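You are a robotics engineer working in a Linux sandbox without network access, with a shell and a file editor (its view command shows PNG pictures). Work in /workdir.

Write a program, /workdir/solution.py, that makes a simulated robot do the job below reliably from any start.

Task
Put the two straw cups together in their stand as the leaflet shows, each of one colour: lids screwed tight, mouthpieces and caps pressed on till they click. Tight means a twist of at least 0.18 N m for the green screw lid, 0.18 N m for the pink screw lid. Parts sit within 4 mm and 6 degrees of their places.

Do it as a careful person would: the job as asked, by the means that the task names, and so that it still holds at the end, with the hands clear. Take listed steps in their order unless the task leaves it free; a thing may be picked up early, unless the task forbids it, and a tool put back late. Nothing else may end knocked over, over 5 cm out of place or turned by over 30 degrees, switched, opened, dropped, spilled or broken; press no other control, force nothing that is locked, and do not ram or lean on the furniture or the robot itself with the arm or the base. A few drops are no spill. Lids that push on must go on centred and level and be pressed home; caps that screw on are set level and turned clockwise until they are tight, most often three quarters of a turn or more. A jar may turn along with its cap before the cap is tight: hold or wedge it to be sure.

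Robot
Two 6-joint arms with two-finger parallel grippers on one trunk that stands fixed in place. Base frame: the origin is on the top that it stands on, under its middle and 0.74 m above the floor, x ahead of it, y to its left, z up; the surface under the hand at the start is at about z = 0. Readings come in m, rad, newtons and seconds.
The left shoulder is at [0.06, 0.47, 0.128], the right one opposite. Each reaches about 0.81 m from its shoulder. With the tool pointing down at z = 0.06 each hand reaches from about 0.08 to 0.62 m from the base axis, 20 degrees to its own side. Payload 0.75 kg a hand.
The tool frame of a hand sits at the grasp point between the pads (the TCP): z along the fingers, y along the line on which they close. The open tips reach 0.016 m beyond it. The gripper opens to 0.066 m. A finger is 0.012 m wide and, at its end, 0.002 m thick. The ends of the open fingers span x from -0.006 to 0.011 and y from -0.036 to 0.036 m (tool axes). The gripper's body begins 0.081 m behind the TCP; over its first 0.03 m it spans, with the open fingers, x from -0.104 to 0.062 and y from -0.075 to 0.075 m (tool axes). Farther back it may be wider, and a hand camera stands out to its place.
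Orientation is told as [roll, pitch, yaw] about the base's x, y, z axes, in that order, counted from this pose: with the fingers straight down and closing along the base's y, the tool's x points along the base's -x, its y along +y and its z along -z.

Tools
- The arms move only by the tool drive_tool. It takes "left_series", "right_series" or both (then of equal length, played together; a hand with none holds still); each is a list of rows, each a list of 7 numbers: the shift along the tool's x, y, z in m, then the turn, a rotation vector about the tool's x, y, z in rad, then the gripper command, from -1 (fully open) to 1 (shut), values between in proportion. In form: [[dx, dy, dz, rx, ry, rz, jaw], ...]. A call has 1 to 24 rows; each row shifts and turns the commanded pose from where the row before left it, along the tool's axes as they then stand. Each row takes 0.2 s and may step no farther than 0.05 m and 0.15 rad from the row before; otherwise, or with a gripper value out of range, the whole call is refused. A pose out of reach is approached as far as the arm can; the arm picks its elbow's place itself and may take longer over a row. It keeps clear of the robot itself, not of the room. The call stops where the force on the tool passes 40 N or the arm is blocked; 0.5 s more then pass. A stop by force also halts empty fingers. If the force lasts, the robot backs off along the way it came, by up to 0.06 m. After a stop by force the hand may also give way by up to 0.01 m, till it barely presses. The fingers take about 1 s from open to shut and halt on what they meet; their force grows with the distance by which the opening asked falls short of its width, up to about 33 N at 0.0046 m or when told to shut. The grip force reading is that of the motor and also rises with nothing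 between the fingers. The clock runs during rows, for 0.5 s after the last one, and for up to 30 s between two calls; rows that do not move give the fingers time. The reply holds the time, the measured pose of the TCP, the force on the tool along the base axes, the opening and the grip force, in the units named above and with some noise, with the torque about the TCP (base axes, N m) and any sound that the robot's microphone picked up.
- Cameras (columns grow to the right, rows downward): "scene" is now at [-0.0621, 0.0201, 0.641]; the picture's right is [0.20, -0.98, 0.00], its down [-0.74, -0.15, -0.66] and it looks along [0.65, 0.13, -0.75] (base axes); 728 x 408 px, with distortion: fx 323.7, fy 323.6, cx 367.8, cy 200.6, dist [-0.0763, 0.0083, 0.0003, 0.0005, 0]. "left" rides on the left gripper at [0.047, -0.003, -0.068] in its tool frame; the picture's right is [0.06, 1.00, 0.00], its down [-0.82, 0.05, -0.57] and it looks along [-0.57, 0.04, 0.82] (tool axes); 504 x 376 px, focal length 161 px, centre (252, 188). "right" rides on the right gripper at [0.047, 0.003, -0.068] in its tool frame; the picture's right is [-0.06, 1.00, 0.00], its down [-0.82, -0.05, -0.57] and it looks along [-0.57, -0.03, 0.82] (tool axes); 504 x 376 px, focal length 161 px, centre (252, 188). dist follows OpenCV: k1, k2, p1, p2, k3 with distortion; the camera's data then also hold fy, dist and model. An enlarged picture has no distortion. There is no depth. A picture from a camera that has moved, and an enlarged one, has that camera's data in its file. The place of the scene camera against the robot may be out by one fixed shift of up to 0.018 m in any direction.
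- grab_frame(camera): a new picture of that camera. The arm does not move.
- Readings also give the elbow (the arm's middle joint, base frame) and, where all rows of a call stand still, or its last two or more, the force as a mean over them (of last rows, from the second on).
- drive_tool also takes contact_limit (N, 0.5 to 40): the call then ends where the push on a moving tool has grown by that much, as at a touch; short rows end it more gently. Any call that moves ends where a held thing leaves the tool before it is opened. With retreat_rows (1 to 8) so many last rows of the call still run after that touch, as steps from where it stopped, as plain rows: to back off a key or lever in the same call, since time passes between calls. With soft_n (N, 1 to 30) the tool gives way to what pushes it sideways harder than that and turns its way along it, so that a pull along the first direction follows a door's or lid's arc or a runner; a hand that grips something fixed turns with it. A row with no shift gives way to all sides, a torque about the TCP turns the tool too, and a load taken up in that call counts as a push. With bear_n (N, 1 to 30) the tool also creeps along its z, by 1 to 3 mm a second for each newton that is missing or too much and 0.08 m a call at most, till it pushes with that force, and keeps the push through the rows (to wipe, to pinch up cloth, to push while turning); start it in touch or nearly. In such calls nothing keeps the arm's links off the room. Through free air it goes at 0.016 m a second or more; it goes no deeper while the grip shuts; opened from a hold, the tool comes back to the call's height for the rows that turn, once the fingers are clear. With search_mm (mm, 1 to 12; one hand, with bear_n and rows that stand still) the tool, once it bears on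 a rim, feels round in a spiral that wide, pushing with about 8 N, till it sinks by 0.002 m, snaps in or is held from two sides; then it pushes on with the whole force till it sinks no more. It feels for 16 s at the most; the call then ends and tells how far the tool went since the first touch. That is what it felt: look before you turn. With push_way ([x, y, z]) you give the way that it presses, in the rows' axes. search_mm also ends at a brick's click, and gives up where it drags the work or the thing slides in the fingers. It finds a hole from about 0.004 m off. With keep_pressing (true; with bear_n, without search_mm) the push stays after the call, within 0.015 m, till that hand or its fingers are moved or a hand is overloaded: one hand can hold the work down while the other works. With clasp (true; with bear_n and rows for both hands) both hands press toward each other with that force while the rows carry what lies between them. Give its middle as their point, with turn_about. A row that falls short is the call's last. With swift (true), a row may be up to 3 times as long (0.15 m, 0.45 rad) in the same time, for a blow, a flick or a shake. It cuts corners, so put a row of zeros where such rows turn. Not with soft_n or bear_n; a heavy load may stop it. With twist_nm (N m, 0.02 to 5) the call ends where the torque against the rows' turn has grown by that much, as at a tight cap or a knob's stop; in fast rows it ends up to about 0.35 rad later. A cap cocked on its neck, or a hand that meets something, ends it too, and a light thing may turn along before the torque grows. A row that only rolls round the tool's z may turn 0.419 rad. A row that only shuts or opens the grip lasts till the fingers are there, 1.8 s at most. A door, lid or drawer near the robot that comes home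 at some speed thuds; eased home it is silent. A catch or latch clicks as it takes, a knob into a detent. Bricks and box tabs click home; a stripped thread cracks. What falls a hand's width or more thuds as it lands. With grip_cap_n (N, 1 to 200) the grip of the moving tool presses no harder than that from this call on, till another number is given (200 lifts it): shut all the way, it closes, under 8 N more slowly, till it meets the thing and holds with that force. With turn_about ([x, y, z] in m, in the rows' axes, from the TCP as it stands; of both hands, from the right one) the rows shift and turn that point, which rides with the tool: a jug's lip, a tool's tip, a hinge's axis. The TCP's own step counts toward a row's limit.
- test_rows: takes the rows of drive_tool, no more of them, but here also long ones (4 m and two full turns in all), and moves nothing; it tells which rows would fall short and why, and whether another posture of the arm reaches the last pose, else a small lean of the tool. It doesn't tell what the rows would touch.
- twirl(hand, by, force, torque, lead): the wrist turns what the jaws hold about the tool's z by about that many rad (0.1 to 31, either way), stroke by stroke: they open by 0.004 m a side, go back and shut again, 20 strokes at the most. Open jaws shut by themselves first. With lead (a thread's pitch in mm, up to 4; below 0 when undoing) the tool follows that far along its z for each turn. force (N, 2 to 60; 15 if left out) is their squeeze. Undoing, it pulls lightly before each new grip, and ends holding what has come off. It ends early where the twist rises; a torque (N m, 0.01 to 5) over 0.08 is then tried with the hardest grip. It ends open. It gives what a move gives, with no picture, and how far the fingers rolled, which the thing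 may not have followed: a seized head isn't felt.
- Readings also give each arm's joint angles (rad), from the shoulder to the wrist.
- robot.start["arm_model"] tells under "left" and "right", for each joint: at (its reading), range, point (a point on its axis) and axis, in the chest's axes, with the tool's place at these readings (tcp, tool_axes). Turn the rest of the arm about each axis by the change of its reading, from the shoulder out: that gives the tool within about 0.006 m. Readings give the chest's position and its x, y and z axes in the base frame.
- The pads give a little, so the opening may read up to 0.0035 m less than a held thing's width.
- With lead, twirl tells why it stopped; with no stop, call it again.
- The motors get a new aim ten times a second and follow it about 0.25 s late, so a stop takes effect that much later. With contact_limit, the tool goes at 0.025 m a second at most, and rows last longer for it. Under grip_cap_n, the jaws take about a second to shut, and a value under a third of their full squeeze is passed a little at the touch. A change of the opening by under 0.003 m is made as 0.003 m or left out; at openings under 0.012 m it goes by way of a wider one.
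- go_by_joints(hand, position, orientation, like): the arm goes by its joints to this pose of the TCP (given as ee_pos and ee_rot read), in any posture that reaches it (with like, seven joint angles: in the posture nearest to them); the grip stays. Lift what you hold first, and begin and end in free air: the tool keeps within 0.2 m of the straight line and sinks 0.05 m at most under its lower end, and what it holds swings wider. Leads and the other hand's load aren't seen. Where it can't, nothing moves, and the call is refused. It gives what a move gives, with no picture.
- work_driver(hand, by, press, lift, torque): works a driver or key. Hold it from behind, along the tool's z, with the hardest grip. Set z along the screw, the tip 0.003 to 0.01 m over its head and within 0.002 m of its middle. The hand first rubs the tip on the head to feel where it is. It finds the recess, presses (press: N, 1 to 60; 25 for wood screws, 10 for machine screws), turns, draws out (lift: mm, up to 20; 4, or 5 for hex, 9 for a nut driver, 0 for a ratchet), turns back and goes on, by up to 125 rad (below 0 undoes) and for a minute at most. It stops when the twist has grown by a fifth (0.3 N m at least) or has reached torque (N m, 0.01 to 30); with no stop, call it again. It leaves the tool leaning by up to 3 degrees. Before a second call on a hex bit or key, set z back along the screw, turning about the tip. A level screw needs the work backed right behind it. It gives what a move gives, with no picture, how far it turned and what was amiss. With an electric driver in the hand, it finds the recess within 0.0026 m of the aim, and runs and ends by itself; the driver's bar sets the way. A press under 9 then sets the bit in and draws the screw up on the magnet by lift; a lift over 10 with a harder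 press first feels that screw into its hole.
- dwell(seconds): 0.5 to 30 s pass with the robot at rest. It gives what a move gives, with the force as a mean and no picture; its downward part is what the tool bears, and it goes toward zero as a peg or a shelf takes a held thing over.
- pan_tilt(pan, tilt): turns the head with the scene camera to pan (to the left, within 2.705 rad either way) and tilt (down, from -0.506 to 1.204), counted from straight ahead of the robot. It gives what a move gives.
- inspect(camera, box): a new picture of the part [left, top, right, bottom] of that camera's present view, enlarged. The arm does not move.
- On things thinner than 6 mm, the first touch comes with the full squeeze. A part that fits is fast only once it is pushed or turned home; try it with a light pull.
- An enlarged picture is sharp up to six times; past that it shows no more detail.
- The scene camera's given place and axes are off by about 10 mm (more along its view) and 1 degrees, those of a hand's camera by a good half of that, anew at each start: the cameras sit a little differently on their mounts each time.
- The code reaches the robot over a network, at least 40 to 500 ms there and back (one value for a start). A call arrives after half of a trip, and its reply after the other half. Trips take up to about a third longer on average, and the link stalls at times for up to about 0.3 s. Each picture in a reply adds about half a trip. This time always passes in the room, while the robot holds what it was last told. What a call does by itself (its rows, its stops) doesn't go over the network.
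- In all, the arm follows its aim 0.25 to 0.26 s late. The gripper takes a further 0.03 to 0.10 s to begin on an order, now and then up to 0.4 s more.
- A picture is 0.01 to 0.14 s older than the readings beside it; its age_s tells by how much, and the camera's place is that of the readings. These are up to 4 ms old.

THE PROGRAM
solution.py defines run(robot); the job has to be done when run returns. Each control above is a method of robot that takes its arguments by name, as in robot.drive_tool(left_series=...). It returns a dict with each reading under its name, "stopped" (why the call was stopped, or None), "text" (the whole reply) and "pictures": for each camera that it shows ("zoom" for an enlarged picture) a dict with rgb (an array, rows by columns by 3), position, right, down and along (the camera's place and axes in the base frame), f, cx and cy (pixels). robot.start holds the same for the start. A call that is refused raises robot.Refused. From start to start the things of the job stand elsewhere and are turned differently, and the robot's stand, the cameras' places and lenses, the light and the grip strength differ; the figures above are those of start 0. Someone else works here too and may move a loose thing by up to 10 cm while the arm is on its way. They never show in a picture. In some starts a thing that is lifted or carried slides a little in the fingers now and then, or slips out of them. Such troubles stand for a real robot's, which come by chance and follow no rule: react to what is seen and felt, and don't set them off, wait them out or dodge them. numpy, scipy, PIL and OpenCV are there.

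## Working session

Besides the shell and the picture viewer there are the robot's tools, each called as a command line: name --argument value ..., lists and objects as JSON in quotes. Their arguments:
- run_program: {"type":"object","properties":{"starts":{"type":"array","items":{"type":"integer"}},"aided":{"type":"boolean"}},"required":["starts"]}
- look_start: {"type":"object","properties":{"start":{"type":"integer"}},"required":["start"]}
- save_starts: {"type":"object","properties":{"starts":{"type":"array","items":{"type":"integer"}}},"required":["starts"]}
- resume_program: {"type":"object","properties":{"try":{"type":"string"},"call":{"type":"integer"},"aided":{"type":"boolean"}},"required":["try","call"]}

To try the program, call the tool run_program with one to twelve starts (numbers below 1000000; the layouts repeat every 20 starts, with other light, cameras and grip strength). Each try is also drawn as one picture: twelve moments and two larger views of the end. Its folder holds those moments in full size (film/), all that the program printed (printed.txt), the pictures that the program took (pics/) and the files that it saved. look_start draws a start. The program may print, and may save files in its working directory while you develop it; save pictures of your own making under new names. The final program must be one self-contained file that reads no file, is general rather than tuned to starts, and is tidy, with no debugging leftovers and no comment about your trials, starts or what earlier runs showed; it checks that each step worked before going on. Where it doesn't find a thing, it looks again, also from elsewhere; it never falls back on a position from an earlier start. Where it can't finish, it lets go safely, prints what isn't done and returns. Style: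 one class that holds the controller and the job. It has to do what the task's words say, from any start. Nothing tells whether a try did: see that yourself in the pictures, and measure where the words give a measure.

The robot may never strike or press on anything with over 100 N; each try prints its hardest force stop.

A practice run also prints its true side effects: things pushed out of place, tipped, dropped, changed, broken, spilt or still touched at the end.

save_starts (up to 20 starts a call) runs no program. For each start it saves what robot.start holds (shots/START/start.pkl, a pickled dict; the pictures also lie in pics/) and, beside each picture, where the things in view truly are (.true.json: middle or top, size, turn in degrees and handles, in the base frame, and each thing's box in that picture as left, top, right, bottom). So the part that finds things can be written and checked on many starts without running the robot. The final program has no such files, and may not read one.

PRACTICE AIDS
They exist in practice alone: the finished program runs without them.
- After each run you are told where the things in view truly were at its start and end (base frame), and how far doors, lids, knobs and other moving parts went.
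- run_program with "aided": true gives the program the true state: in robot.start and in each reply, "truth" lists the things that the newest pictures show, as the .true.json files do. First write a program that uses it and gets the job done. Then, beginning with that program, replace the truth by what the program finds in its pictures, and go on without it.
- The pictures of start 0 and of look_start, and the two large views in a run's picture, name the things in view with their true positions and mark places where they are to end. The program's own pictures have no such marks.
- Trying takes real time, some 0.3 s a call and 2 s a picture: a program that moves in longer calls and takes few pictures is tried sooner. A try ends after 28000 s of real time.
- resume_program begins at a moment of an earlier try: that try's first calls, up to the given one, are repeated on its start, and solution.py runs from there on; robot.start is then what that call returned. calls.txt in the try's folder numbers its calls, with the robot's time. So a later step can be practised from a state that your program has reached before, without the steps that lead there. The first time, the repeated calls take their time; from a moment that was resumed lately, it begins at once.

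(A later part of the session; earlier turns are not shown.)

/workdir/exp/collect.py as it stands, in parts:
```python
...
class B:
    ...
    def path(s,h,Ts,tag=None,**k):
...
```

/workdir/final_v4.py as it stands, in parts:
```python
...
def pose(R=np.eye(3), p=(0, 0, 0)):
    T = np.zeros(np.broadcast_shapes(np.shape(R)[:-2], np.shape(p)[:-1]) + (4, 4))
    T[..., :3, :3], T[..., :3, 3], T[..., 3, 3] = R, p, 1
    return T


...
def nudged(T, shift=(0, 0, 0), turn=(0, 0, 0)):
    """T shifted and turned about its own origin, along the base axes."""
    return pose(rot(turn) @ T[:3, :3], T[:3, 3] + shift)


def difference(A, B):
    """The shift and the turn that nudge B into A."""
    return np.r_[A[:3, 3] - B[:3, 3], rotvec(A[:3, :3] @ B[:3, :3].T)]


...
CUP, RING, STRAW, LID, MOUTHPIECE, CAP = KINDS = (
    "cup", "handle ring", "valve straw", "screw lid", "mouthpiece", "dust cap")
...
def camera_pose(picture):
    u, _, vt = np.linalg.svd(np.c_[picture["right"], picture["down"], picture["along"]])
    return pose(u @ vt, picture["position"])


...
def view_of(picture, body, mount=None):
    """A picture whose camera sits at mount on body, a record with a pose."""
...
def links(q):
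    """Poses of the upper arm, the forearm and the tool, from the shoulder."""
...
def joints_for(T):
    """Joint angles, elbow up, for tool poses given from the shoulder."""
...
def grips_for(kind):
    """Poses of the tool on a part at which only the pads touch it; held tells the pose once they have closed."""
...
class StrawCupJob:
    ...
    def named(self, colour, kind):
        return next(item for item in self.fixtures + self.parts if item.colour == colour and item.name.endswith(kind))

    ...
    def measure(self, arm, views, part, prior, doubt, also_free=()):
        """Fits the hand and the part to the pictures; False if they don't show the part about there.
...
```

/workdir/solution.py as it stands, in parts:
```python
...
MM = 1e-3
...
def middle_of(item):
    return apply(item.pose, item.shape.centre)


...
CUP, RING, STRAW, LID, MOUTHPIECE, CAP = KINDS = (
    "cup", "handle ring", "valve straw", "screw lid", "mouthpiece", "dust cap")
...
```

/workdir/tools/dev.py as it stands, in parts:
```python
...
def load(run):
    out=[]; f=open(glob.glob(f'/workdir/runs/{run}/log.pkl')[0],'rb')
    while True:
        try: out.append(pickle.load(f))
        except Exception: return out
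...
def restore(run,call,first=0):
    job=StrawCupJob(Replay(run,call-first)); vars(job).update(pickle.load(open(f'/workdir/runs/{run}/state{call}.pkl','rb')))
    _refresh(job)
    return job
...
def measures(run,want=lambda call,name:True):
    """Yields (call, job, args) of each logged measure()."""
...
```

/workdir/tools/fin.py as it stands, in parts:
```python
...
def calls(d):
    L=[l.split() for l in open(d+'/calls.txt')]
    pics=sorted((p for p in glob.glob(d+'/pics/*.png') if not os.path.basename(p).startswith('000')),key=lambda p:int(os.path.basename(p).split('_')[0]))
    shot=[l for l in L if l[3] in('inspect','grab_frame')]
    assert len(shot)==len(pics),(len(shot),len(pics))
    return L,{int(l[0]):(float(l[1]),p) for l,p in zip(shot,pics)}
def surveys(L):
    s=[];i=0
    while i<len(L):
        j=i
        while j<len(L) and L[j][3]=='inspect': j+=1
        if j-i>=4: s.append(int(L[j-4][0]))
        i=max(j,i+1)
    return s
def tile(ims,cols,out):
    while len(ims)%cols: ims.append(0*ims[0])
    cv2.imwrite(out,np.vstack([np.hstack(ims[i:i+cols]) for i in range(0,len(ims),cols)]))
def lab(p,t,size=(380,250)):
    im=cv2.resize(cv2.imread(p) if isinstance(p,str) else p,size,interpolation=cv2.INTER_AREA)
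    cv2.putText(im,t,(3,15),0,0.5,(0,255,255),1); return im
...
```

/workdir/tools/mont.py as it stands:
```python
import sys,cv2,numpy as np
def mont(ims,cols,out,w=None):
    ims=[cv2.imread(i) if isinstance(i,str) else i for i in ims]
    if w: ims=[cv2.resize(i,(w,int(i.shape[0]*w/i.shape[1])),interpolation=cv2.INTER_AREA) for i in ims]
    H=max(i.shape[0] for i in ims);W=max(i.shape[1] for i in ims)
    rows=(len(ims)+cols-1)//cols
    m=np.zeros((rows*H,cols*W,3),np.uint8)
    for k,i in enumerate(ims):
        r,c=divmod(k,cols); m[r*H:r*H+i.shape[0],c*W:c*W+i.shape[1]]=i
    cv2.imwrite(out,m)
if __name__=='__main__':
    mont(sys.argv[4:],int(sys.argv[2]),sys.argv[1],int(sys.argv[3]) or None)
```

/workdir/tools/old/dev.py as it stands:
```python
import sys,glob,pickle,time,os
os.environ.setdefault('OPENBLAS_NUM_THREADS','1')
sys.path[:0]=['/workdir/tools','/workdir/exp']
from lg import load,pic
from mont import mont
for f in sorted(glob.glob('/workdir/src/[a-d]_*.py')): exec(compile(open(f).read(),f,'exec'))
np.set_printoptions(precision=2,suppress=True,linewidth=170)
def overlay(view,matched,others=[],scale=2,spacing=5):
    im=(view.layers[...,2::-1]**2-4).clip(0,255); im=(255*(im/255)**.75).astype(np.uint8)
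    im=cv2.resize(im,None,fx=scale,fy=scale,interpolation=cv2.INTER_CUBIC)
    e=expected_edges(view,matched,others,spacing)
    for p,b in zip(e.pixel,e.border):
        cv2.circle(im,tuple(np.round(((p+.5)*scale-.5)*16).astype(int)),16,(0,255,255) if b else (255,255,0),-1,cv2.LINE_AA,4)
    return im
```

run_program --starts '[620,621,622,623,624,625,626,627,628,629]'

```text
start 620: the program ran to its end; ended at 1237 s after 903 calls; force stops 0; side effects: none; picture: runs/061_start620/film.png
truly, at the start (base frame, m): green cup middle [0.324, 0.402, 0.055], turned 107.0 degrees; green handle ring middle [0.45, 0.418, 0.016], turned -69.0 degrees; green valve straw middle [0.193, 0.188, 0.021], turned -86.0 degrees; pink cup middle [0.184, 0.047, 0.055], turned 169.0 degrees; pink handle ring middle [0.388, -0.235, 0.039], turned -90.0 degrees; pink valve straw middle [0.455, -0.158, 0.021], turned -55.0 degrees; green screw lid middle [0.101, 0.323, 0.014], turned -161.0 degrees; green mouthpiece middle [0.189, -0.052, 0.017], turned -89.0 degrees; green dust cap middle [0.265, 0.249, 0.031], turned 163.0 degrees; pink screw lid middle [0.225, -0.24, 0.023], turned -90.0 degrees; pink mouthpiece middle [0.285, -0.15, 0.017], turned -94.0 degrees; pink dust cap middle [0.205, -0.087, 0.031], turned 131.0 degrees; yellow t-shirt middle [0.286, 0.668, 0.032], its own corners (two of the hem, then the upper outer ends) [[0.29, 0.589, 0.001], [0.282, 0.661, 0.001], [0.384, 0.717, 0.001], [0.209, 0.613, 0.001]], the middle of its top edge [0.309, 0.752, 0.005], 21% lying open
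truly, at the end (base frame, m): green cup middle [0.31, 0.118, 0.065], turned 66.0 degrees; green handle ring middle [0.311, 0.118, 0.074], turned 89.0 degrees; pink cup middle [0.309, -0.018, 0.065], turned 172.0 degrees; pink handle ring middle [0.31, -0.018, 0.074], turned -89.0 degrees; green screw lid middle [0.31, 0.118, 0.111], turned 93.0 degrees; green dust cap middle [0.31, 0.118, 0.145], turned 15.0 degrees; pink screw lid middle [0.309, -0.018, 0.111], turned 74.0 degrees; pink dust cap middle [0.309, -0.018, 0.145], turned -72.0 degrees; yellow t-shirt middle [0.286, 0.668, 0.032], its own corners (two of the hem, then the upper outer ends) [[0.29, 0.589, 0.001], [0.282, 0.661, 0.001], [0.384, 0.717, 0.001], [0.209, 0.613, 0.001]], the middle of its top edge [0.309, 0.752, 0.005], 21% lying open

start 621: the program ran to its end; ended at 1290 s after 905 calls; force stops 0; side effects: none; picture: runs/061_start621/film.png
truly, at the start (base frame, m): green cup middle [0.115, 0.27, 0.046], turned 154.0 degrees; green handle ring middle [0.298, 0.379, 0.033], turned 167.0 degrees; green valve straw middle [0.273, 0.29, 0.027], turned -33.0 degrees; pink cup middle [0.211, 0.153, 0.055], turned -170.0 degrees; pink handle ring middle [0.388, -0.235, 0.039], turned -90.0 degrees; pink valve straw middle [0.488, -0.218, 0.057], turned 110.0 degrees; green screw lid middle [0.187, 0.035, 0.023], turned -75.0 degrees; green mouthpiece middle [0.211, 0.222, 0.017], turned -75.0 degrees; green dust cap middle [0.498, 0.395, 0.022], turned -19.0 degrees; pink screw lid middle [0.225, -0.24, 0.023], turned -90.0 degrees; pink mouthpiece middle [0.235, -0.07, 0.017], turned -59.0 degrees; pink dust cap middle [0.145, -0.091, 0.022], turned -18.0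 degrees; white cup stand middle [0.31, 0.05, 0.024], turned -90.0 degrees; straw cup board middle [0.31, 0.05, 0.044], turned -90.0 degrees; straw cup leaflet middle [0.59, 0.08, 0.133], turned -89.0 degrees
truly, at the end (base frame, m): green cup middle [0.31, 0.118, 0.065], turned 178.0 degrees; green handle ring middle [0.31, 0.118, 0.074], turned 90.0 degrees; pink cup middle [0.308, -0.019, 0.065], turned -166.0 degrees; pink handle ring middle [0.307, -0.019, 0.074], turned -90.0 degrees; green screw lid middle [0.31, 0.118, 0.111], turned 121.0 degrees; green dust cap middle [0.31, 0.118, 0.145], turned -9.0 degrees; pink screw lid middle [0.308, -0.019, 0.111], turned -6.0 degrees; pink dust cap middle [0.308, -0.019, 0.145], turned -84.0 degrees; yellow t-shirt middle [0.285, 0.668, 0.032], its own corners (two of the hem, then the upper outer ends) [[0.29, 0.589, 0.001], [0.282, 0.661, 0.001], [0.384, 0.717, 0.001], [0.209, 0.613, 0.001]], the middle of its top edge [0.308, 0.752, 0.005], 21% lying open

start 622: the program ran to its end; ended at 1183 s after 925 calls; force stops 0; side effects: none; picture: runs/061_start622/film.png
truly, at the start (base frame, m): green cup middle [0.102, 0.156, 0.028], turned -104.0 degrees; green handle ring middle [0.445, 0.428, 0.016], turned 113.0 degrees; green valve straw middle [0.232, 0.294, 0.027], turned -158.0 degrees; pink cup middle [0.413, -0.018, 0.055], turned -100.0 degrees; pink handle ring middle [0.388, -0.235, 0.039], turned -90.0 degrees; pink valve straw middle [0.419, -0.101, 0.027], turned 40.0 degrees; green screw lid middle [0.053, 0.219, 0.014], turned -81.0 degrees; green mouthpiece middle [0.233, 0.032, 0.017], turned 14.0 degrees; green dust cap middle [0.183, 0.171, 0.031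], turned -114.0 degrees; pink screw lid middle [0.225, -0.24, 0.023], turned -90.0 degrees; pink mouthpiece middle [0.272, 0.227, 0.017], turned -11.0 degrees; pink dust cap middle [0.132, -0.076, 0.022], turned 9.0 degrees; white cup stand middle [0.31, 0.05, 0.024], turned -90.0 degrees; straw cup board middle [0.31, 0.05, 0.044], turned -90.0 degrees; straw cup leaflet middle [0.592, 0.063, 0.133], turned -89.0 degrees
truly, at the end (base frame, m): green cup middle [0.31, 0.117, 0.065], turned 60.0 degrees; green handle ring middle [0.308, 0.116, 0.074], turned -90.0 degrees; pink cup middle [0.308, -0.02, 0.065], turned -92.0 degrees; pink handle ring middle [0.31, -0.019, 0.074], turned -89.0 degrees; green screw lid middle [0.31, 0.117, 0.111], turned 174.0 degrees; green dust cap middle [0.31, 0.117, 0.145], turned 77.0 degrees; pink screw lid middle [0.308, -0.02, 0.111], turned -15.0 degrees; pink dust cap middle [0.308, -0.02, 0.145], turned -52.0 degrees; yellow t-shirt middle [0.286, 0.668, 0.032], its own corners (two of the hem, then the upper outer ends) [[0.29, 0.589, 0.001], [0.282, 0.661, 0.001], [0.384, 0.717, 0.001], [0.209, 0.613, 0.001]], the middle of its top edge [0.309, 0.752, 0.005], 21% lying open
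Setback: the green screw lid has slipped out.

start 623: the program ran to its end; ended at 1191 s after 925 calls; force stops 0; side effects: none; picture: runs/061_start623/film.png
truly, at the start (base frame, m): green cup middle [0.306, 0.327, 0.055], turned -19.0 degrees; green handle ring middle [0.405, 0.464, 0.022], turned 86.0 degrees; green valve straw middle [0.24, -0.028, 0.021], turned 110.0 degrees; pink cup middle [0.1, -0.014, 0.046], turned -154.0 degrees; pink handle ring middle [0.438, -0.185, 0.039], turned -90.0 degrees; pink valve straw middle [0.458, 0.025, 0.027], turned 118.0 degrees; green screw lid middle [0.24, 0.155, 0.023], turned -169.0 degrees; green mouthpiece middle [0.515, 0.128, 0.008], turned 5.0 degrees; green dust cap middle [0.468, 0.235, 0.031], turned 24.0 degrees; pink screw lid middle [0.275, -0.19, 0.023], turned -90.0 degrees; pink mouthpiece middle [0.196, 0.236, 0.008], turned 143.0 degrees; pink dust cap middle [0.344, -0.405, 0.022], turned -78.0 degrees; white cup stand middle [0.36, 0.1, 0.024], turned -90.0 degrees; straw cup board middle [0.36, 0.1, 0.044], turned -90.0 degrees; straw cup leaflet middle [0.635, 0.1, 0.133], turned -90.0 degrees
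truly, at the end (base frame, m): green cup middle [0.359, 0.168, 0.065], turned -38.0 degrees; green handle ring middle [0.36, 0.168, 0.074], turned 91.0 degrees; pink cup middle [0.358, 0.033, 0.065], turned -111.0 degrees; pink handle ring middle [0.359, 0.033, 0.074], turned -90.0 degrees; green screw lid middle [0.36, 0.168, 0.111], turned 22.0 degrees; green dust cap middle [0.36, 0.168, 0.145], turned 80.0 degrees; pink screw lid middle [0.358, 0.033, 0.111], turned 138.0 degrees; pink dust cap middle [0.358, 0.033, 0.145], turned -72.0 degrees; yellow t-shirt middle [0.336, 0.718, 0.032], its own corners (two of the hem, then the upper outer ends) [[0.34, 0.639, 0.001], [0.332, 0.711, 0.001], [0.434, 0.767, 0.001], [0.259, 0.663, 0.001]], the middle of its top edge [0.359, 0.802, 0.005], 21% lying open

start 624: the program ran to its end; ended at 1239 s after 937 calls; force stops 0; side effects: none; picture: runs/061_start624/film.png
truly, at the start (base frame, m): green cup middle [0.127, 0.084, 0.046], turned 166.0 degrees; green handle ring middle [0.394, 0.352, 0.028], turned -120.0 degrees; green valve straw middle [0.475, 0.228, 0.024], turned -75.0 degrees; pink cup middle [0.463, -0.036, 0.055], turned 121.0 degrees; pink handle ring middle [0.438, -0.285, 0.039], turned -90.0 degrees; pink valve straw middle [0.162, -0.205, 0.057], turned 94.0 degrees; green screw lid middle [0.275, 0.29, 0.023], turned -90.0 degrees; green mouthpiece middle [0.476, -0.125, 0.017], turned -65.0 degrees; green dust cap middle [0.526, 0.323, 0.025], turned -36.0 degrees; pink screw lid middle [0.275, -0.29, 0.023], turned -90.0 degrees; pink mouthpiece middle [0.26, 0.028, 0.017], turned -2.0 degrees; pink dust cap middle [0.224, -0.025, 0.031], turned -68.0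 degrees; white cup stand middle [0.36, 0.0, 0.024], turned -90.0 degrees; straw cup board middle [0.36, 0.0, 0.044], turned -90.0 degrees; straw cup leaflet middle [0.637, 0.003, 0.133], turned -90.0 degrees
truly, at the end (base frame, m): green cup middle [0.359, 0.069, 0.065], turned -179.0 degrees; green handle ring middle [0.36, 0.069, 0.074], turned -92.0 degrees; pink cup middle [0.357, -0.069, 0.065], turned 124.0 degrees; pink handle ring middle [0.357, -0.069, 0.074], turned -91.0 degrees; green screw lid middle [0.359, 0.069, 0.111], turned 59.0 degrees; green dust cap middle [0.359, 0.069, 0.145], turned 81.0 degrees; pink screw lid middle [0.357, -0.069, 0.111], turned 112.0 degrees; pink dust cap middle [0.357, -0.069, 0.145], turned -86.0 degrees; yellow t-shirt middle [0.335, 0.618, 0.032], its own corners (two of the hem, then the upper outer ends) [[0.34, 0.539, 0.001], [0.332, 0.611, 0.001], [0.434, 0.667, 0.001], [0.259, 0.563, 0.001]], the middle of its top edge [0.358, 0.702, 0.005], 21% lying open
Setback: the green mouthpiece isn't where it should be.
Setback: the green mouthpiece isn't where it should be.

start 625: the program ran to its end; ended at 1279 s after 910 calls; force stops 0; side effects: none; picture: runs/061_start625/film.png
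truly, at the start (base frame, m): green cup middle [0.256, 0.002, 0.055], turned 38.0 degrees; green handle ring middle [0.459, 0.324, 0.028], turned 4.0 degrees; green valve straw middle [0.195, 0.217, 0.057], turned 178.0 degrees; pink cup middle [0.479, 0.003, 0.055], turned -170.0 degrees; pink handle ring middle [0.438, -0.185, 0.039], turned -90.0 degrees; pink valve straw middle [0.215, 0.114, 0.057], turned -175.0 degrees; green screw lid middle [0.09, 0.262, 0.014], turned 139.0 degrees; green mouthpiece middle [0.461, 0.164, 0.017], turned 122.0 degrees; green dust cap middle [0.302, 0.329, 0.031], turned 26.0 degrees; pink screw lid middle [0.275, -0.19, 0.023], turned -90.0 degrees; pink mouthpiece middle [0.179, -0.064, 0.008], turned -88.0 degrees; pink dust cap middle [0.325, -0.118, 0.031], turned -76.0 degrees; white cup stand middle [0.36, 0.1, 0.024], turned -90.0 degrees; straw cup board middle [0.36, 0.1, 0.044], turned -90.0 degrees; straw cup leaflet middle [0.637, 0.11, 0.133], turned -92.0 degrees
truly, at the end (base frame, m): green cup middle [0.359, 0.168, 0.065], turned 60.0 degrees; green handle ring middle [0.361, 0.168, 0.074], turned -90.0 degrees; pink cup middle [0.36, 0.034, 0.065], turned -159.0 degrees; pink handle ring middle [0.36, 0.034, 0.074], turned -91.0 degrees; green screw lid middle [0.359, 0.168, 0.111], turned -10.0 degrees; green dust cap middle [0.359, 0.168, 0.145], turned 72.0 degrees; pink screw lid middle [0.36, 0.034, 0.111], turned 69.0 degrees; pink dust cap middle [0.36, 0.034, 0.145], turned -123.0 degrees; yellow t-shirt middle [0.335, 0.718, 0.032], its own corners (two of the hem, then the upper outer ends) [[0.34, 0.639, 0.001], [0.332, 0.711, 0.001], [0.434, 0.767, 0.001], [0.258, 0.663, 0.001]], the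 middle of its top edge [0.358, 0.802, 0.005], 21% lying open

start 626: the program ran to its end; ended at 1197 s after 897 calls; force stops 0; side effects: none; picture: runs/061_start626/film.png
truly, at the start (base frame, m): green cup middle [0.259, 0.003, 0.055], turned -22.0 degrees; green handle ring middle [0.451, 0.439, 0.019], turned -171.0 degrees; green valve straw middle [0.265, 0.375, 0.027], turned 8.0 degrees; pink cup middle [0.25, -0.095, 0.055], turned -135.0 degrees; pink handle ring middle [0.438, -0.185, 0.039], turned -90.0 degrees; pink valve straw middle [0.498, 0.006, 0.021], turned 24.0 degrees; green screw lid middle [0.1, 0.269, 0.014], turned 164.0 degrees; green mouthpiece middle [0.484, 0.234, 0.017], turned 40.0 degrees; green dust cap middle [0.366, 0.27, 0.031], turned 113.0 degrees; pink screw lid middle [0.275, -0.19, 0.023], turned -90.0 degrees; pink mouthpiece middle [0.458, 0.05, 0.017], turned -40.0 degrees; pink dust cap middle [0.423, -0.337, 0.022], turned 143.0 degrees; white cup stand middle [0.36, 0.1, 0.024], turned -90.0 degrees; straw cup board middle [0.36, 0.1, 0.044], turned -90.0 degrees; straw cup leaflet middle [0.635, 0.1, 0.133], turned -90.0 degrees
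truly, at the end (base frame, m): green cup middle [0.359, 0.169, 0.065], turned 4.0 degrees; green handle ring middle [0.359, 0.169, 0.074], turned 88.0 degrees; pink cup middle [0.359, 0.034, 0.065], turned -44.0 degrees; pink handle ring middle [0.358, 0.034, 0.074], turned -90.0 degrees; green screw lid middle [0.359, 0.169, 0.111], turned 11.0 degrees; green dust cap middle [0.359, 0.169, 0.145], turned 77.0 degrees; pink screw lid middle [0.359, 0.034, 0.111], turned 78.0 degrees; pink dust cap middle [0.359, 0.034, 0.145], turned 12.0 degrees; yellow t-shirt middle [0.336, 0.718, 0.032], its own corners (two of the hem, then the upper outer ends) [[0.34, 0.639, 0.001], [0.332, 0.711, 0.001], [0.434, 0.767, 0.001], [0.259, 0.663, 0.001]], the middle of its top edge [0.359, 0.802, 0.005], 21% lying open

start 627: the program ran to its end; ended at 1245 s after 923 calls; force stops 0; side effects: none; picture: runs/061_start627/film.png
truly, at the start (base frame, m): green cup middle [0.461, 0.121, 0.055], turned -112.0 degrees; green handle ring middle [0.403, 0.243, 0.033], turned -16.0 degrees; green valve straw middle [0.186, 0.091, 0.057], turned 85.0 degrees; pink cup middle [0.227, -0.291, 0.055], turned -124.0 degrees; pink handle ring middle [0.438, -0.385, 0.039], turned -90.0 degrees; pink valve straw middle [0.464, -0.207, 0.025], turned -107.0 degrees; green screw lid middle [0.28, 0.113, 0.023], turned -124.0 degrees; green mouthpiece middle [0.452, -0.144, 0.017], turned 95.0 degrees; green dust cap middle [0.246, 0.007, 0.031], turned 167.0 degrees; pink screw lid middle [0.275, -0.39, 0.023], turned -90.0 degrees; pink mouthpiece middle [0.53, -0.273, 0.008], turned -150.0 degrees; pink dust cap middle [0.477, -0.066, 0.031], turned 132.0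 degrees; white cup stand middle [0.36, -0.1, 0.024], turned -90.0 degrees; straw cup board middle [0.36, -0.1, 0.044], turned -90.0 degrees; straw cup leaflet middle [0.642, -0.082, 0.133], turned -91.0 degrees
truly, at the end (base frame, m): green cup middle [0.359, -0.033, 0.065], turned -106.0 degrees; green handle ring middle [0.359, -0.033, 0.074], turned -90.0 degrees; pink cup middle [0.361, -0.168, 0.065], turned -122.0 degrees; pink handle ring middle [0.362, -0.168, 0.074], turned -89.0 degrees; green screw lid middle [0.359, -0.033, 0.111], turned 51.0 degrees; green dust cap middle [0.359, -0.033, 0.145], turned 72.0 degrees; pink screw lid middle [0.361, -0.168, 0.111], turned 106.0 degrees; pink dust cap middle [0.361, -0.168, 0.145], turned -12.0 degrees; yellow t-shirt middle [0.335, 0.518, 0.032], its own corners (two of the hem, then the upper outer ends) [[0.34, 0.439, 0.001], [0.332, 0.511, 0.001], [0.434, 0.567, 0.001], [0.259, 0.463, 0.001]], the middle of its top edge [0.358, 0.602, 0.005], 21% lying open

start 628: the program ran to its end; ended at 1098 s after 895 calls; force stops 0; side effects: none; picture: runs/061_start628/film.png
truly, at the start (base frame, m): green cup middle [0.105, 0.144, 0.046], turned -148.0 degrees; green handle ring middle [0.446, 0.407, 0.024], turned -65.0 degrees; green valve straw middle [0.363, 0.434, 0.021], turned 6.0 degrees; pink cup middle [0.079, -0.113, 0.028], turned 87.0 degrees; pink handle ring middle [0.388, -0.235, 0.039], turned -90.0 degrees; pink valve straw middle [0.485, -0.253, 0.057], turned -62.0 degrees; green screw lid middle [0.287, 0.243, 0.023], turned 23.0 degrees; green mouthpiece middle [0.313, -0.128, 0.017], turned 143.0 degrees; green dust cap middle [0.427, 0.051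, 0.031], turned 156.0 degrees; pink screw lid middle [0.225, -0.24, 0.023], turned -90.0 degrees; pink mouthpiece middle [0.205, -0.18, 0.017], turned 73.0 degrees; pink dust cap middle [0.404, -0.06, 0.031], turned 119.0 degrees; white cup stand middle [0.31, 0.05, 0.024], turned -90.0 degrees; straw cup board middle [0.31, 0.05, 0.044], turned -90.0 degrees; straw cup leaflet middle [0.59, 0.061, 0.133], turned -91.0 degrees
truly, at the end (base frame, m): green cup middle [0.311, 0.118, 0.065], turned -126.0 degrees; green handle ring middle [0.312, 0.118, 0.074], turned -89.0 degrees; pink cup middle [0.31, -0.019, 0.065], turned -7.0 degrees; pink handle ring middle [0.31, -0.019, 0.074], turned -90.0 degrees; green screw lid middle [0.311, 0.118, 0.111], turned -167.0 degrees; green dust cap middle [0.311, 0.118, 0.145], turned 29.0 degrees; pink screw lid middle [0.31, -0.019, 0.111], turned -3.0 degrees; pink mouthpiece middle [0.311, -0.019, 0.147], turned -59.0 degrees; pink dust cap middle [0.31, -0.019, 0.145], turned -146.0 degrees; yellow t-shirt middle [0.285, 0.668, 0.032], its own corners (two of the hem, then the upper outer ends) [[0.29, 0.589, 0.001], [0.282, 0.661, 0.001], [0.384, 0.717, 0.001], [0.209, 0.613, 0.001]], the middle of its top edge [0.308, 0.752, 0.005], 21% lying open

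start 629: the program ran to its end; ended at 1084 s after 898 calls; force stops 0; side effects: none; picture: runs/061_start629/film.png
truly, at the start (base frame, m): green cup middle [0.267, 0.104, 0.055], turned 98.0 degrees; green handle ring middle [0.546, 0.335, 0.018], turned -38.0 degrees; green valve straw middle [0.465, -0.099, 0.027], turned 139.0 degrees; pink cup middle [0.143, -0.047, 0.028], turned -93.0 degrees; pink handle ring middle [0.438, -0.285, 0.039], turned -90.0 degrees; pink valve straw middle [0.338, -0.177, 0.027], turned -159.0 degrees; green screw lid middle [0.25, 0.248, 0.023], turned -68.0 degrees; green mouthpiece middle [0.201, -0.197, 0.008], turned 136.0 degrees; green dust cap middle [0.348, 0.183, 0.031], turned -108.0 degrees; pink screw lid middle [0.275, -0.29, 0.023], turned -90.0 degrees; pink mouthpiece middle [0.525, -0.18, 0.008], turned -147.0 degrees; pink dust cap middle [0.263, -0.388, 0.022], turned -179.0 degrees; white cup stand middle [0.36, 0.0, 0.024], turned -90.0 degrees; straw cup board middle [0.36, 0.0, 0.044], turned -90.0 degrees; straw cup leaflet middle [0.635, 0.0, 0.133], turned -90.0 degrees
truly, at the end (base frame, m): green cup middle [0.361, 0.069, 0.065], turned 98.0 degrees; green handle ring middle [0.36, 0.069, 0.074], turned -90.0 degrees; green valve straw middle [0.361, 0.068, 0.088], turned 42.0 degrees; pink cup middle [0.36, -0.069, 0.065], turned 175.0 degrees; pink handle ring middle [0.36, -0.069, 0.074], turned -89.0 degrees; green screw lid middle [0.361, 0.069, 0.111], turned 111.0 degrees; green mouthpiece middle [0.361, 0.068, 0.146], turned -170.0 degrees; green dust cap middle [0.361, 0.069, 0.145], turned 94.0 degrees; pink screw lid middle [0.36, -0.069, 0.111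], turned 123.0 degrees; pink dust cap middle [0.36, -0.069, 0.145], turned -82.0 degrees; yellow t-shirt middle [0.336, 0.618, 0.032], its own corners (two of the hem, then the upper outer ends) [[0.34, 0.539, 0.001], [0.332, 0.611, 0.001], [0.434, 0.667, 0.001], [0.259, 0.563, 0.001]], the middle of its top edge [0.359, 0.702, 0.005], 21% lying open
Setback: the fingers missed the pink screw lid.
```

```bash
cd /workdir; cd tools; rm -f /tmp/b.jpg; python3 fin.py precap '061_*' /tmp/b.jpg; python3 - <<'E'
from fin import *
for r in ('622','624','629'):
    L,P=calls('/workdir/runs/061_start'+r); print(r,surveys(L))
E
```

```text
622 [5, 51, 110, 175, 228, 285, 325, 369, 383, 502, 616, 697, 779, 849, 922]
624 [5, 52, 108, 175, 223, 273, 314, 351, 465, 588, 610, 615, 684, 762, 830, 853, 934]
629 [5, 50, 106, 165, 216, 266, 310, 355, 467, 483, 600, 678, 758, 829, 895]
```

View /tmp/b.jpg

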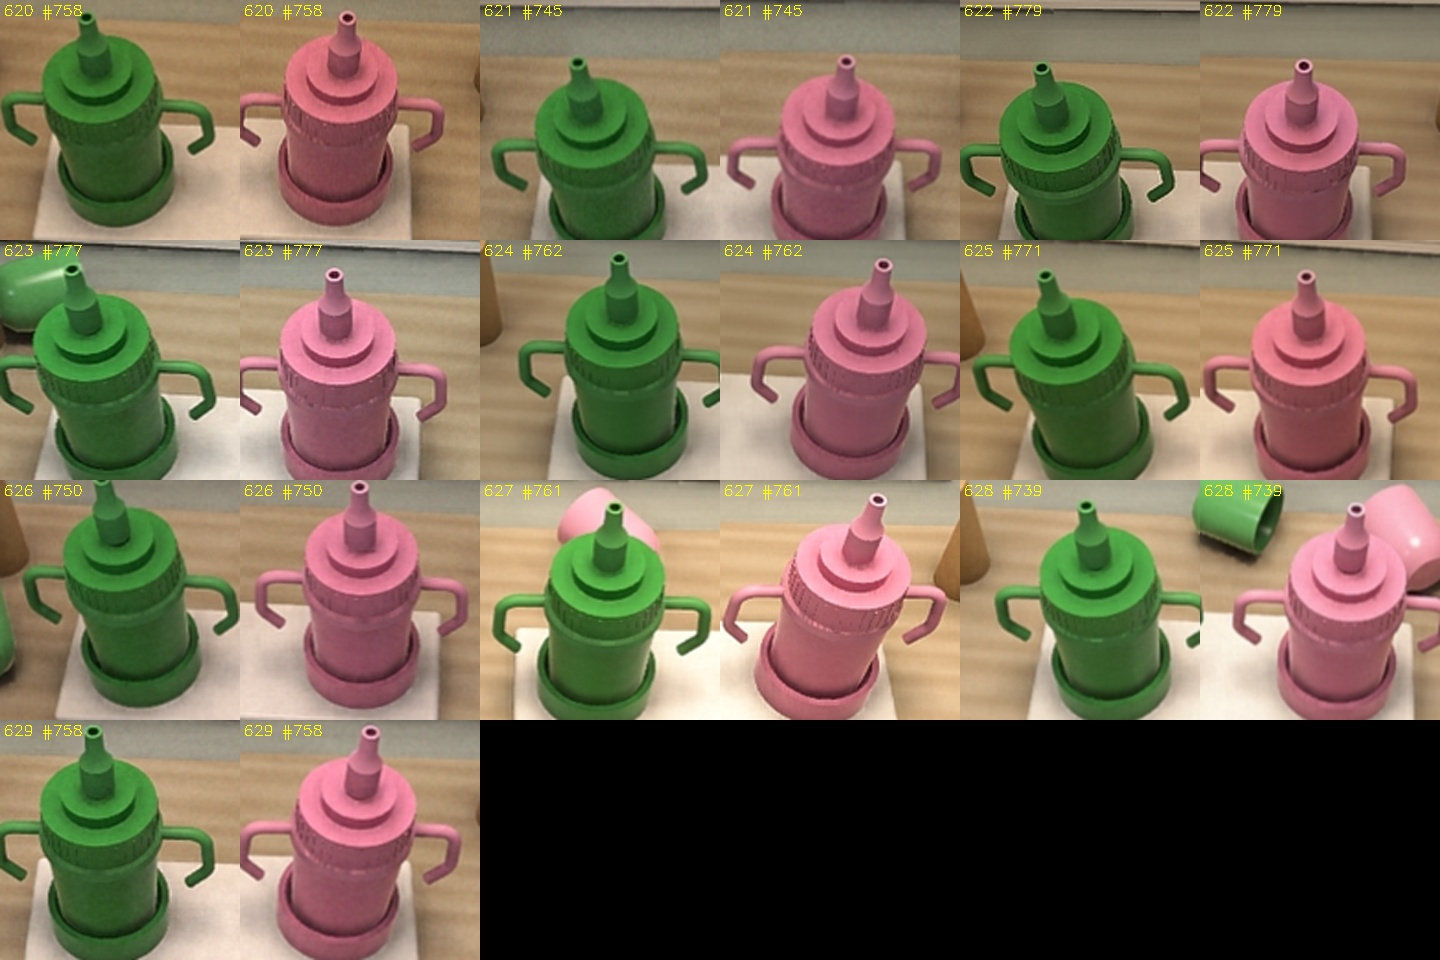

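```bash
cd /workdir/tools; python3 - <<'E'
from fin import *
ims=[]
for run,a,b in (('061_start622',373,390),('061_start624',610,621),('061_start629',471,490)):
    L,P=calls('/workdir/runs/'+run)
    print(run,' '.join(l[0]+l[3][0] for l in L[a-1:b]))
    x=[lab(p,f'{run[-3:]} #{n} {t:.0f}s',(300,190)) for n,(t,p) in P.items() if a<=n<=b and n not in (383,384,385,386,483,484,485,486,617,618)]
    while len(x)%4: x.append(0*x[0])
    ims+=x
tile(ims,4,'/tmp/c.jpg')
E
```

```text
061_start622 373d 374i 375g 376d 377d 378d 379d 380d 381d 382d 383i 384i 385i 386i 387d 388i 389g 390d
061_start624 610i 611i 612i 613i 614d 615i 616i 617i 618i 619d 620i 621i
061_start629 471d 472i 473g 474d 475d 476d 477d 478d 479d 480d 481d 482d 483i 484i 485i 486i 487d 488i 489g 490d
```

View /tmp/c.jpg

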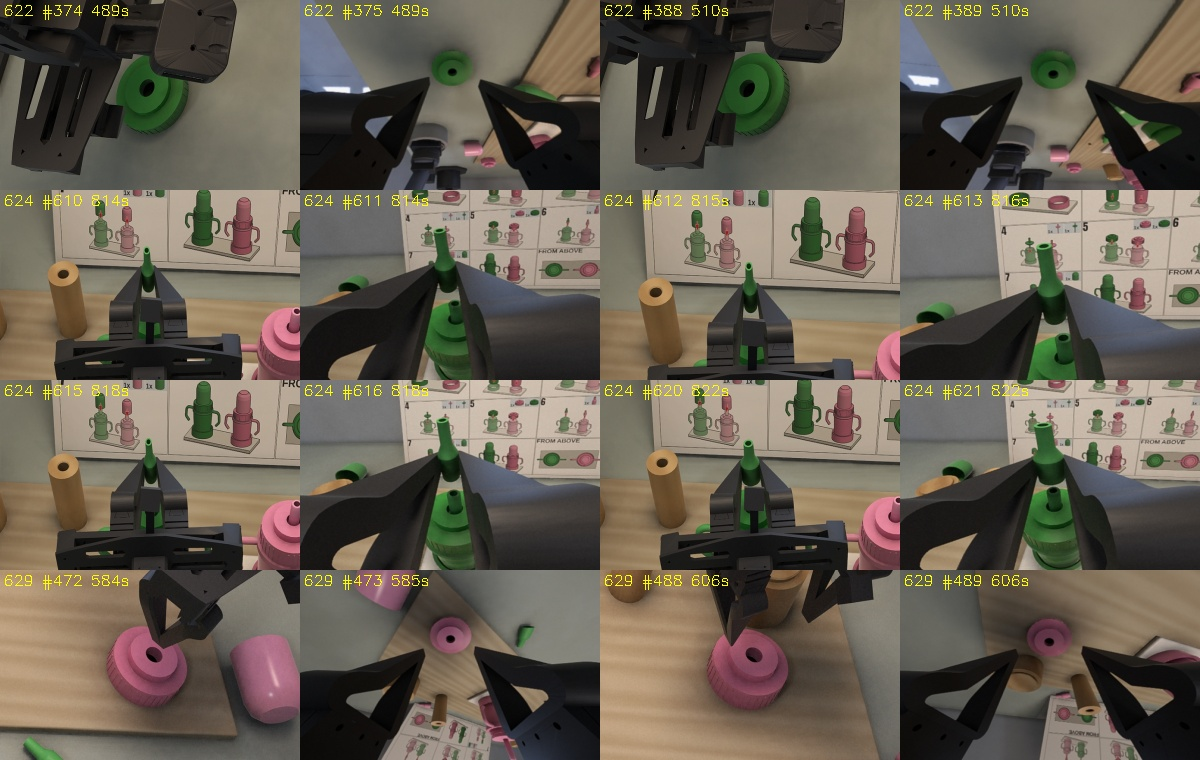

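```bash
cd /workdir/tools; cat > t63.py <<'E'
from dev import *
import dev
dev.note=lambda *a:None
from fin import calls
job=restore('058_start607',max(int(os.path.basename(p)[5:-4]) for p in glob.glob('/workdir/runs/058_start607/state*.pkl') if int(os.path.basename(p)[5:-4])<600)); arm=job.arms[1]
L,P=calls('/workdir/runs/057_start607')
def pic(n):
    j=json.load(open(P[n][1][:-4]+'.json')); j['rgb']=cv2.imread(P[n][1])[...,::-1]; return j
def put(n):
    T=camera_pose(pic(n))@inverse(arm.told_mount)
    arm.reading=joints_for(nudged(T,-arm.shoulder)); arm.q=arm.reading+arm.offsets; arm.base=arm.stand; arm.pose=arm.base@links(arm.q)[2]
    return [view_of(pic(n-1),job.head),view_of(pic(n),arm,arm.mount)]
part=job.named('green',MOUTHPIECE); arm.gap=.0102; arm.load=part; part.carrier=arm
best=None
for g in grips_for(MOUTHPIECE):
    if abs(g.held.tool[2,2])>.5 or g.width<.012: continue
    views=put(605); arm.hold=inverse(g.held.tool); part.pose=arm.pose@arm.hold; part.squash=.32
    ok=job.measure(arm,views,part,pinched,3)
    if ok and (best is None or part.match.worth>best[0]): best=(part.match.worth,arm.hold,part.squash)
print('hold',best[0])
ims=[]
for colour in (None,'white'):
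  job.leaflet.colour=colour
  for n in (609,614,616,619,622):
    views=put(n); _,arm.hold,part.squash=best; part.pose=arm.pose@arm.hold
    ok=job.measure(arm,views,part,pinched,3); m=part.match
    print(colour,n,ok,'count',m.count,'outer',m.outer,'%.2f'%m.outline,'inner',m.inner,'%.2f'%m.detail,difference(arm.hold,best[1])/U)
E
timeout 500 python3 t63.py; cat ../runs/05[568]_start*/notes.txt | sed 's/  */ /g' | awk '$3=="measure"{m=$0; c=$(NF-3)*$(NF-2)+$(NF-1)*$NF; k=$(NF-4)} $3=="off"{print int(c+.5), k}' | sort -n | head -24 | tr '\n' ';'; grep -n "self.leaflet" ../final_v4.py | cut -c1-160
```

```text
hold 20.799999999999994
None 609 True count 12 outer 4 1.00 inner 11 0.73 [-3.38 -1.43  2.23  0.22  3.08 -0.36]
None 614 True count 13 outer 5 1.00 inner 11 0.73 [-3.26 -1.24  2.22  0.36  3.29 -0.62]
None 616 True count 11 outer 5 1.00 inner 9 0.67 [-2.31 -0.76  1.76  1.02  0.95 -2.56]
None 619 True count 17 outer 10 0.70 inner 12 0.83 [-2.06 -1.38  1.17  0.32  3.06 -0.5 ]
None 622 True count 19 outer 14 0.64 inner 10 1.00 [-2.43 -1.76  1.17  0.27  2.78  0.07]
white 609 True count 52 outer 45 1.00 inner 10 0.70 [-0.4   0.28  1.54 -0.47  4.61 -0.74]
white 614 True count 53 outer 45 0.98 inner 10 0.90 [-0.47  0.27  2.   -0.29  5.73 -0.82]
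white 616 True count 66 outer 54 1.00 inner 12 1.00 [-0.23  0.23  1.4  -0.83  5.   -0.72]
white 619 True count 53 outer 43 1.00 inner 11 0.91 [-0.28  0.13  0.75  0.07  3.77 -0.4 ]
white 622 True count 50 outer 42 0.95 inner 10 1.00 [-0.48  0.2   1.98  0.07  5.54 -0.6 ]
17 mouthpiece;17 mouthpiece;19 mouthpiece;19 mouthpiece;21 mouthpiece;22 mouthpiece;28 mouthpiece;28 mouthpiece;28 straw;29 straw;31 straw;32 mouthpiece;32 mouthpiece;32 mouthpiece;33 mouthpiece;33 mouthpiece;33 mouthpiece;33 straw;34 mouthpiece;34 mouthpiece;34 mouthpiece;34 mouthpiece;34 mouthpiece;34 mouthpiece;1147:        self.head = self.board = self.stand = self.leaflet = None
1392:            fit([(view, marks, self.robot_in(view) + [self.leaflet]) for view in views],
1400:                fit([(view, [trial], near_in(view, trial, self.scenery(view, part) + [self.leaflet]))
1447:                self.leaflet = thing("leaflet", LEAFLET, find_leaflet(view, self.board))
1458:        self.room += [self.leaflet, thing("walls", WALLS, self.board.pose)]
1486:        found = locate(view, parts, self.scenery(view, *parts), supports, self.leaflet) if parts else []
```

```bash
cd /workdir/tools; cmp ../solution.py ../final_v4.py && diff -r ../src ../src_059 && echo clean; cat > t64.py <<'E'
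"""measures with few outline edges: with and without the leaflet masked"""
from dev import *
import dev,copy
dev.note=lambda *a:None
for d in sorted(sum((glob.glob('/workdir/runs/'+g) for g in sys.argv[1:]),[])):
    run=os.path.basename(d)
    cs={int(l.split()[0][1:]) for l in open(d+'/notes.txt') if l.split()[2:3]==['measure'] and int(l.split()[-3])<24}
    if not cs: continue
    L=load(run); out={}
    for colour in (None,'white'):
        for c,j,a in measures(run,lambda c,n:c in cs):
            j.leaflet.colour=colour; ok=j.measure(*a); part=a[2]; m=part.match; cup=j.named(part.colour,CUP)
            T={x['name']:np.array(x['centre']) for k in (c-1,c) for x in L[k][2].get('truth',[])}
            e=(middle_of(part)-middle_of(cup)-T[part.name]+T[cup.name])/MM if part.name in T and cup.name in T else np.full(3,np.nan)
            out.setdefault((c,part.name[:9],'held' if a[0].load else 'free'),[]).append('%d n%d o%.2f/%d err(%.1f %.1f %.1f)'%(ok,m.count,m.outline,m.outer,*e))
    for k,v in out.items(): print(run[-3:],*k,' | '.join(v),flush=True)
E
(timeout 500 python3 t64.py '056_*' > /tmp/l1.txt 2>&1 &) ; timeout 500 python3 t64.py '055_*' '058_*' > /tmp/l2.txt 2>&1; sleep 20; cat /tmp/l1.txt /tmp/l2.txt | head -60
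```

```text
clean
509 305 green val held 1 n95 o1.00/18 err(0.3 0.3 0.1) | 1 n95 o1.00/18 err(0.3 0.3 0.1)
509 341 pink valv held 1 n63 o0.80/15 err(0.0 0.6 0.3) | 1 n63 o0.80/15 err(0.0 0.6 0.3)
509 348 pink valv held 1 n52 o0.75/8 err(-0.2 0.2 0.2) | 1 n52 o0.75/8 err(-0.2 0.2 0.2)
509 649 green mou free 1 n68 o1.00/16 err(-0.6 -0.1 -0.4) | 1 n68 o1.00/16 err(-0.6 -0.1 -0.4)
509 734 pink mout free 1 n62 o1.00/15 err(-0.1 -0.6 0.1) | 1 n62 o1.00/15 err(-0.1 -0.6 0.1)
510 302 green val held 1 n55 o1.00/18 err(1.0 0.3 0.5) | 1 n55 o1.00/18 err(1.0 0.3 0.5)
510 338 pink valv held 1 n66 o1.00/16 err(0.5 1.0 0.2) | 1 n66 o1.00/16 err(0.5 1.0 0.2)
510 345 pink valv held 1 n56 o1.00/6 err(1.5 0.6 -0.6) | 1 n56 o1.00/6 err(1.5 0.6 -0.6)
510 741 pink mout free 1 n66 o1.00/14 err(0.0 -0.4 -0.8) | 1 n66 o1.00/14 err(0.0 -0.4 -0.8)
511 287 green val held 1 n91 o1.00/20 err(0.2 0.8 0.0) | 1 n91 o1.00/20 err(0.2 0.8 0.0)
511 296 green val held 1 n56 o1.00/8 err(-0.7 -0.3 0.4) | 1 n56 o1.00/8 err(-0.7 -0.3 0.4)
511 303 green val held 1 n51 o1.00/6 err(-0.5 -0.3 0.7) | 1 n51 o1.00/6 err(-0.5 -0.3 0.7)
511 343 pink valv held 1 n70 o0.89/18 err(-2.1 0.3 1.8) | 1 n70 o0.89/18 err(-2.1 0.3 1.8)
511 351 pink valv held 1 n65 o0.87/15 err(-2.4 0.4 2.1) | 1 n65 o0.87/15 err(-2.4 0.4 2.1)
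511 612 green mou free 1 n20 o0.91/22 err(1.3 0.1 1.9) | 1 n20 o0.91/22 err(1.3 0.1 1.9)
511 663 green mou free 1 n69 o1.00/14 err(0.9 0.2 -0.4) | 1 n69 o1.00/14 err(0.9 0.2 -0.4)
511 737 pink mout free 1 n65 o1.00/15 err(-0.5 -0.1 0.6) | 1 n65 o1.00/15 err(-0.5 -0.1 0.6)
512 289 green val held 1 n77 o1.00/20 err(0.9 0.8 0.0) | 1 n77 o1.00/20 err(0.9 0.8 0.0)
512 296 green val held 1 n60 o1.00/12 err(1.0 0.1 -0.3) | 1 n60 o1.00/12 err(1.0 0.1 -0.3)
512 303 green val held 1 n48 o1.00/1 err(1.1 0.7 1.0) | 1 n48 o1.00/1 err(1.1 0.7 1.0)
512 347 pink valv held 1 n71 o0.87/15 err(-0.2 0.8 0.2) | 1 n71 o0.87/15 err(-0.2 0.8 0.2)
512 635 green mou free 1 n61 o1.00/14 err(1.0 -0.4 -0.0) | 1 n61 o1.00/14 err(1.0 -0.4 -0.0)
512 665 pink mout free 1 n19 o1.00/19 err(1.4 1.1 1.4) | 1 n19 o1.00/19 err(1.4 1.1 1.4)
512 679 pink mout held 1 n17 o1.00/10 err(1.2 0.0 0.0) | 1 n17 o1.00/10 err(1.2 0.0 0.0)
512 682 pink mout held 1 n21 o1.00/8 err(1.4 -0.1 -0.6) | 1 n21 o1.00/8 err(1.4 -0.1 -0.6)
512 687 pink mout held 1 n19 o1.00/6 err(1.0 -0.1 -0.2) | 1 n19 o1.00/6 err(1.0 -0.1 -0.2)
512 696 pink mout held 1 n19 o1.00/3 err(0.6 0.0 -0.6) | 1 n19 o1.00/3 err(0.6 0.0 -0.6)
512 717 pink mout free 1 n66 o1.00/19 err(0.0 0.2 -0.5) | 1 n66 o1.00/19 err(0.0 0.2 -0.5)
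513 285 green val held 1 n79 o1.00/14 err(-0.1 0.8 0.2) | 1 n79 o1.00/14 err(-0.1 0.8 0.2)
513 289 green val held 1 n57 o1.00/8 err(-0.3 0.5 -0.0) | 1 n57 o1.00/8 err(-0.3 0.5 -0.0)
513 299 green val held 1 n46 o1.00/2 err(-0.0 -0.5 0.5) | 1 n46 o1.00/2 err(-0.0 -0.5 0.5)
513 327 pink valv held 1 n27 o1.00/10 err(-1.2 2.8 -0.8) | 1 n21 o0.86/7 err(-2.3 4.0 6.3)
513 334 pink valv held 1 n89 o1.00/19 err(0.5 -0.6 0.6) | 1 n89 o1.00/19 err(0.5 -0.6 0.6)
513 342 pink valv held 1 n70 o1.00/12 err(0.2 -0.1 -0.1) | 1 n70 o1.00/12 err(0.2 -0.1 -0.1)
513 348 pink valv held 1 n52 o1.00/4 err(-0.3 0.0 0.5) | 1 n52 o1.00/4 err(-0.3 0.0 0.5)
513 607 green mou free 1 n16 o0.94/17 err(-4.9 2.5 3.1) | 1 n16 o0.94/17 err(-4.9 2.5 3.1)
513 679 green mou free 1 n66 o1.00/11 err(0.3 -0.3 -0.3) | 1 n66 o1.00/11 err(0.3 -0.3 -0.3)
513 760 pink mout free 1 n64 o1.00/8 err(0.1 -0.0 0.5) | 1 n64 o1.00/8 err(0.1 -0.0 0.5)
514 284 green val held 1 n17 o1.00/11 err(-0.6 -2.1 1.7) | 1 n17 o1.00/11 err(-0.6 -2.1 1.7)
514 298 green val held 1 n70 o1.00/21 err(0.5 -0.1 0.3) | 1 n70 o1.00/21 err(0.5 -0.1 0.3)
514 305 green val held 1 n54 o1.00/4 err(0.3 -0.1 -0.4) | 1 n54 o1.00/4 err(0.3 -0.1 -0.4)
514 348 pink valv held 1 n75 o1.00/17 err(0.1 0.3 0.5) | 1 n75 o1.00/17 err(0.1 0.3 0.5)
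514 608 green mou free 1 n20 o1.00/20 err(-0.2 -0.7 0.9) | 1 n20 o1.00/20 err(-0.2 -0.7 0.9)
514 621 green mou held 1 n22 o1.00/12 err(0.5 0.1 1.0) | 1 n22 o1.00/12 err(0.5 0.1 1.0)
514 624 green mou held 1 n33 o1.00/19 err(0.5 -0.0 0.4) | 1 n33 o1.00/19 err(0.5 -0.0 0.4)
514 631 green mou held 1 n32 o1.00/16 err(0.6 -0.3 0.8) | 1 n32 o1.00/16 err(0.6 -0.3 0.8)
514 639 green mou held 1 n35 o1.00/18 err(0.5 -0.2 0.5) | 1 n35 o1.00/18 err(0.5 -0.2 0.5)
514 662 green mou free 1 n72 o1.00/18 err(0.5 -0.8 0.7) | 1 n72 o1.00/18 err(0.5 -0.8 0.7)
514 708 pink mout held 1 n28 o1.00/21 err(-0.3 -0.1 0.7) | 1 n29 o1.00/22 err(-0.3 -0.1 0.8)
514 720 pink mout held 1 n34 o1.00/20 err(-0.4 0.3 0.4) | 1 n34 o1.00/20 err(-0.4 0.3 0.4)
514 729 pink mout held 1 n34 o1.00/17 err(0.1 0.4 0.3) | 1 n34 o1.00/17 err(0.1 0.4 0.3)
514 748 pink mout free 1 n67 o1.00/15 err(-0.4 -0.0 0.1) | 1 n67 o1.00/15 err(-0.4 -0.0 0.1)
515 294 green val held 1 n39 o1.00/22 err(1.8 0.0 -1.5) | 1 n79 o1.00/62 err(1.9 0.2 -1.4)
515 301 green val held 1 n84 o1.00/19 err(1.0 0.5 0.9) | 1 n84 o1.00/19 err(1.0 0.5 0.9)
515 309 green val held 1 n56 o1.00/8 err(1.9 -0.1 0.8) | 1 n56 o1.00/8 err(1.9 -0.1 0.8)
515 315 green val held 1 n44 o1.00/3 err(1.1 1.0 -0.2) | 1 n44 o1.00/3 err(1.1 1.0 -0.2)
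515 352 pink valv held 1 n59 o0.89/19 err(-0.7 0.0 0.0) | 1 n59 o0.89/19 err(-0.7 0.0 0.0)
515 357 pink valv held 1 n54 o1.00/10 err(-0.7 -0.3 0.1) | 1 n54 o1.00/10 err(-0.7 -0.3 0.1)
515 672 green mou free 1 n66 o1.00/11 err(1.0 0.2 -0.2) | 1 n66 o1.00/11 err(1.0 0.2 -0.2)
515 742 pink mout free 1 n72 o1.00/14 err(0.1 -0.6 0.1) | 1 n72 o1.00/14 err(0.1 -0.6 0.1)
```

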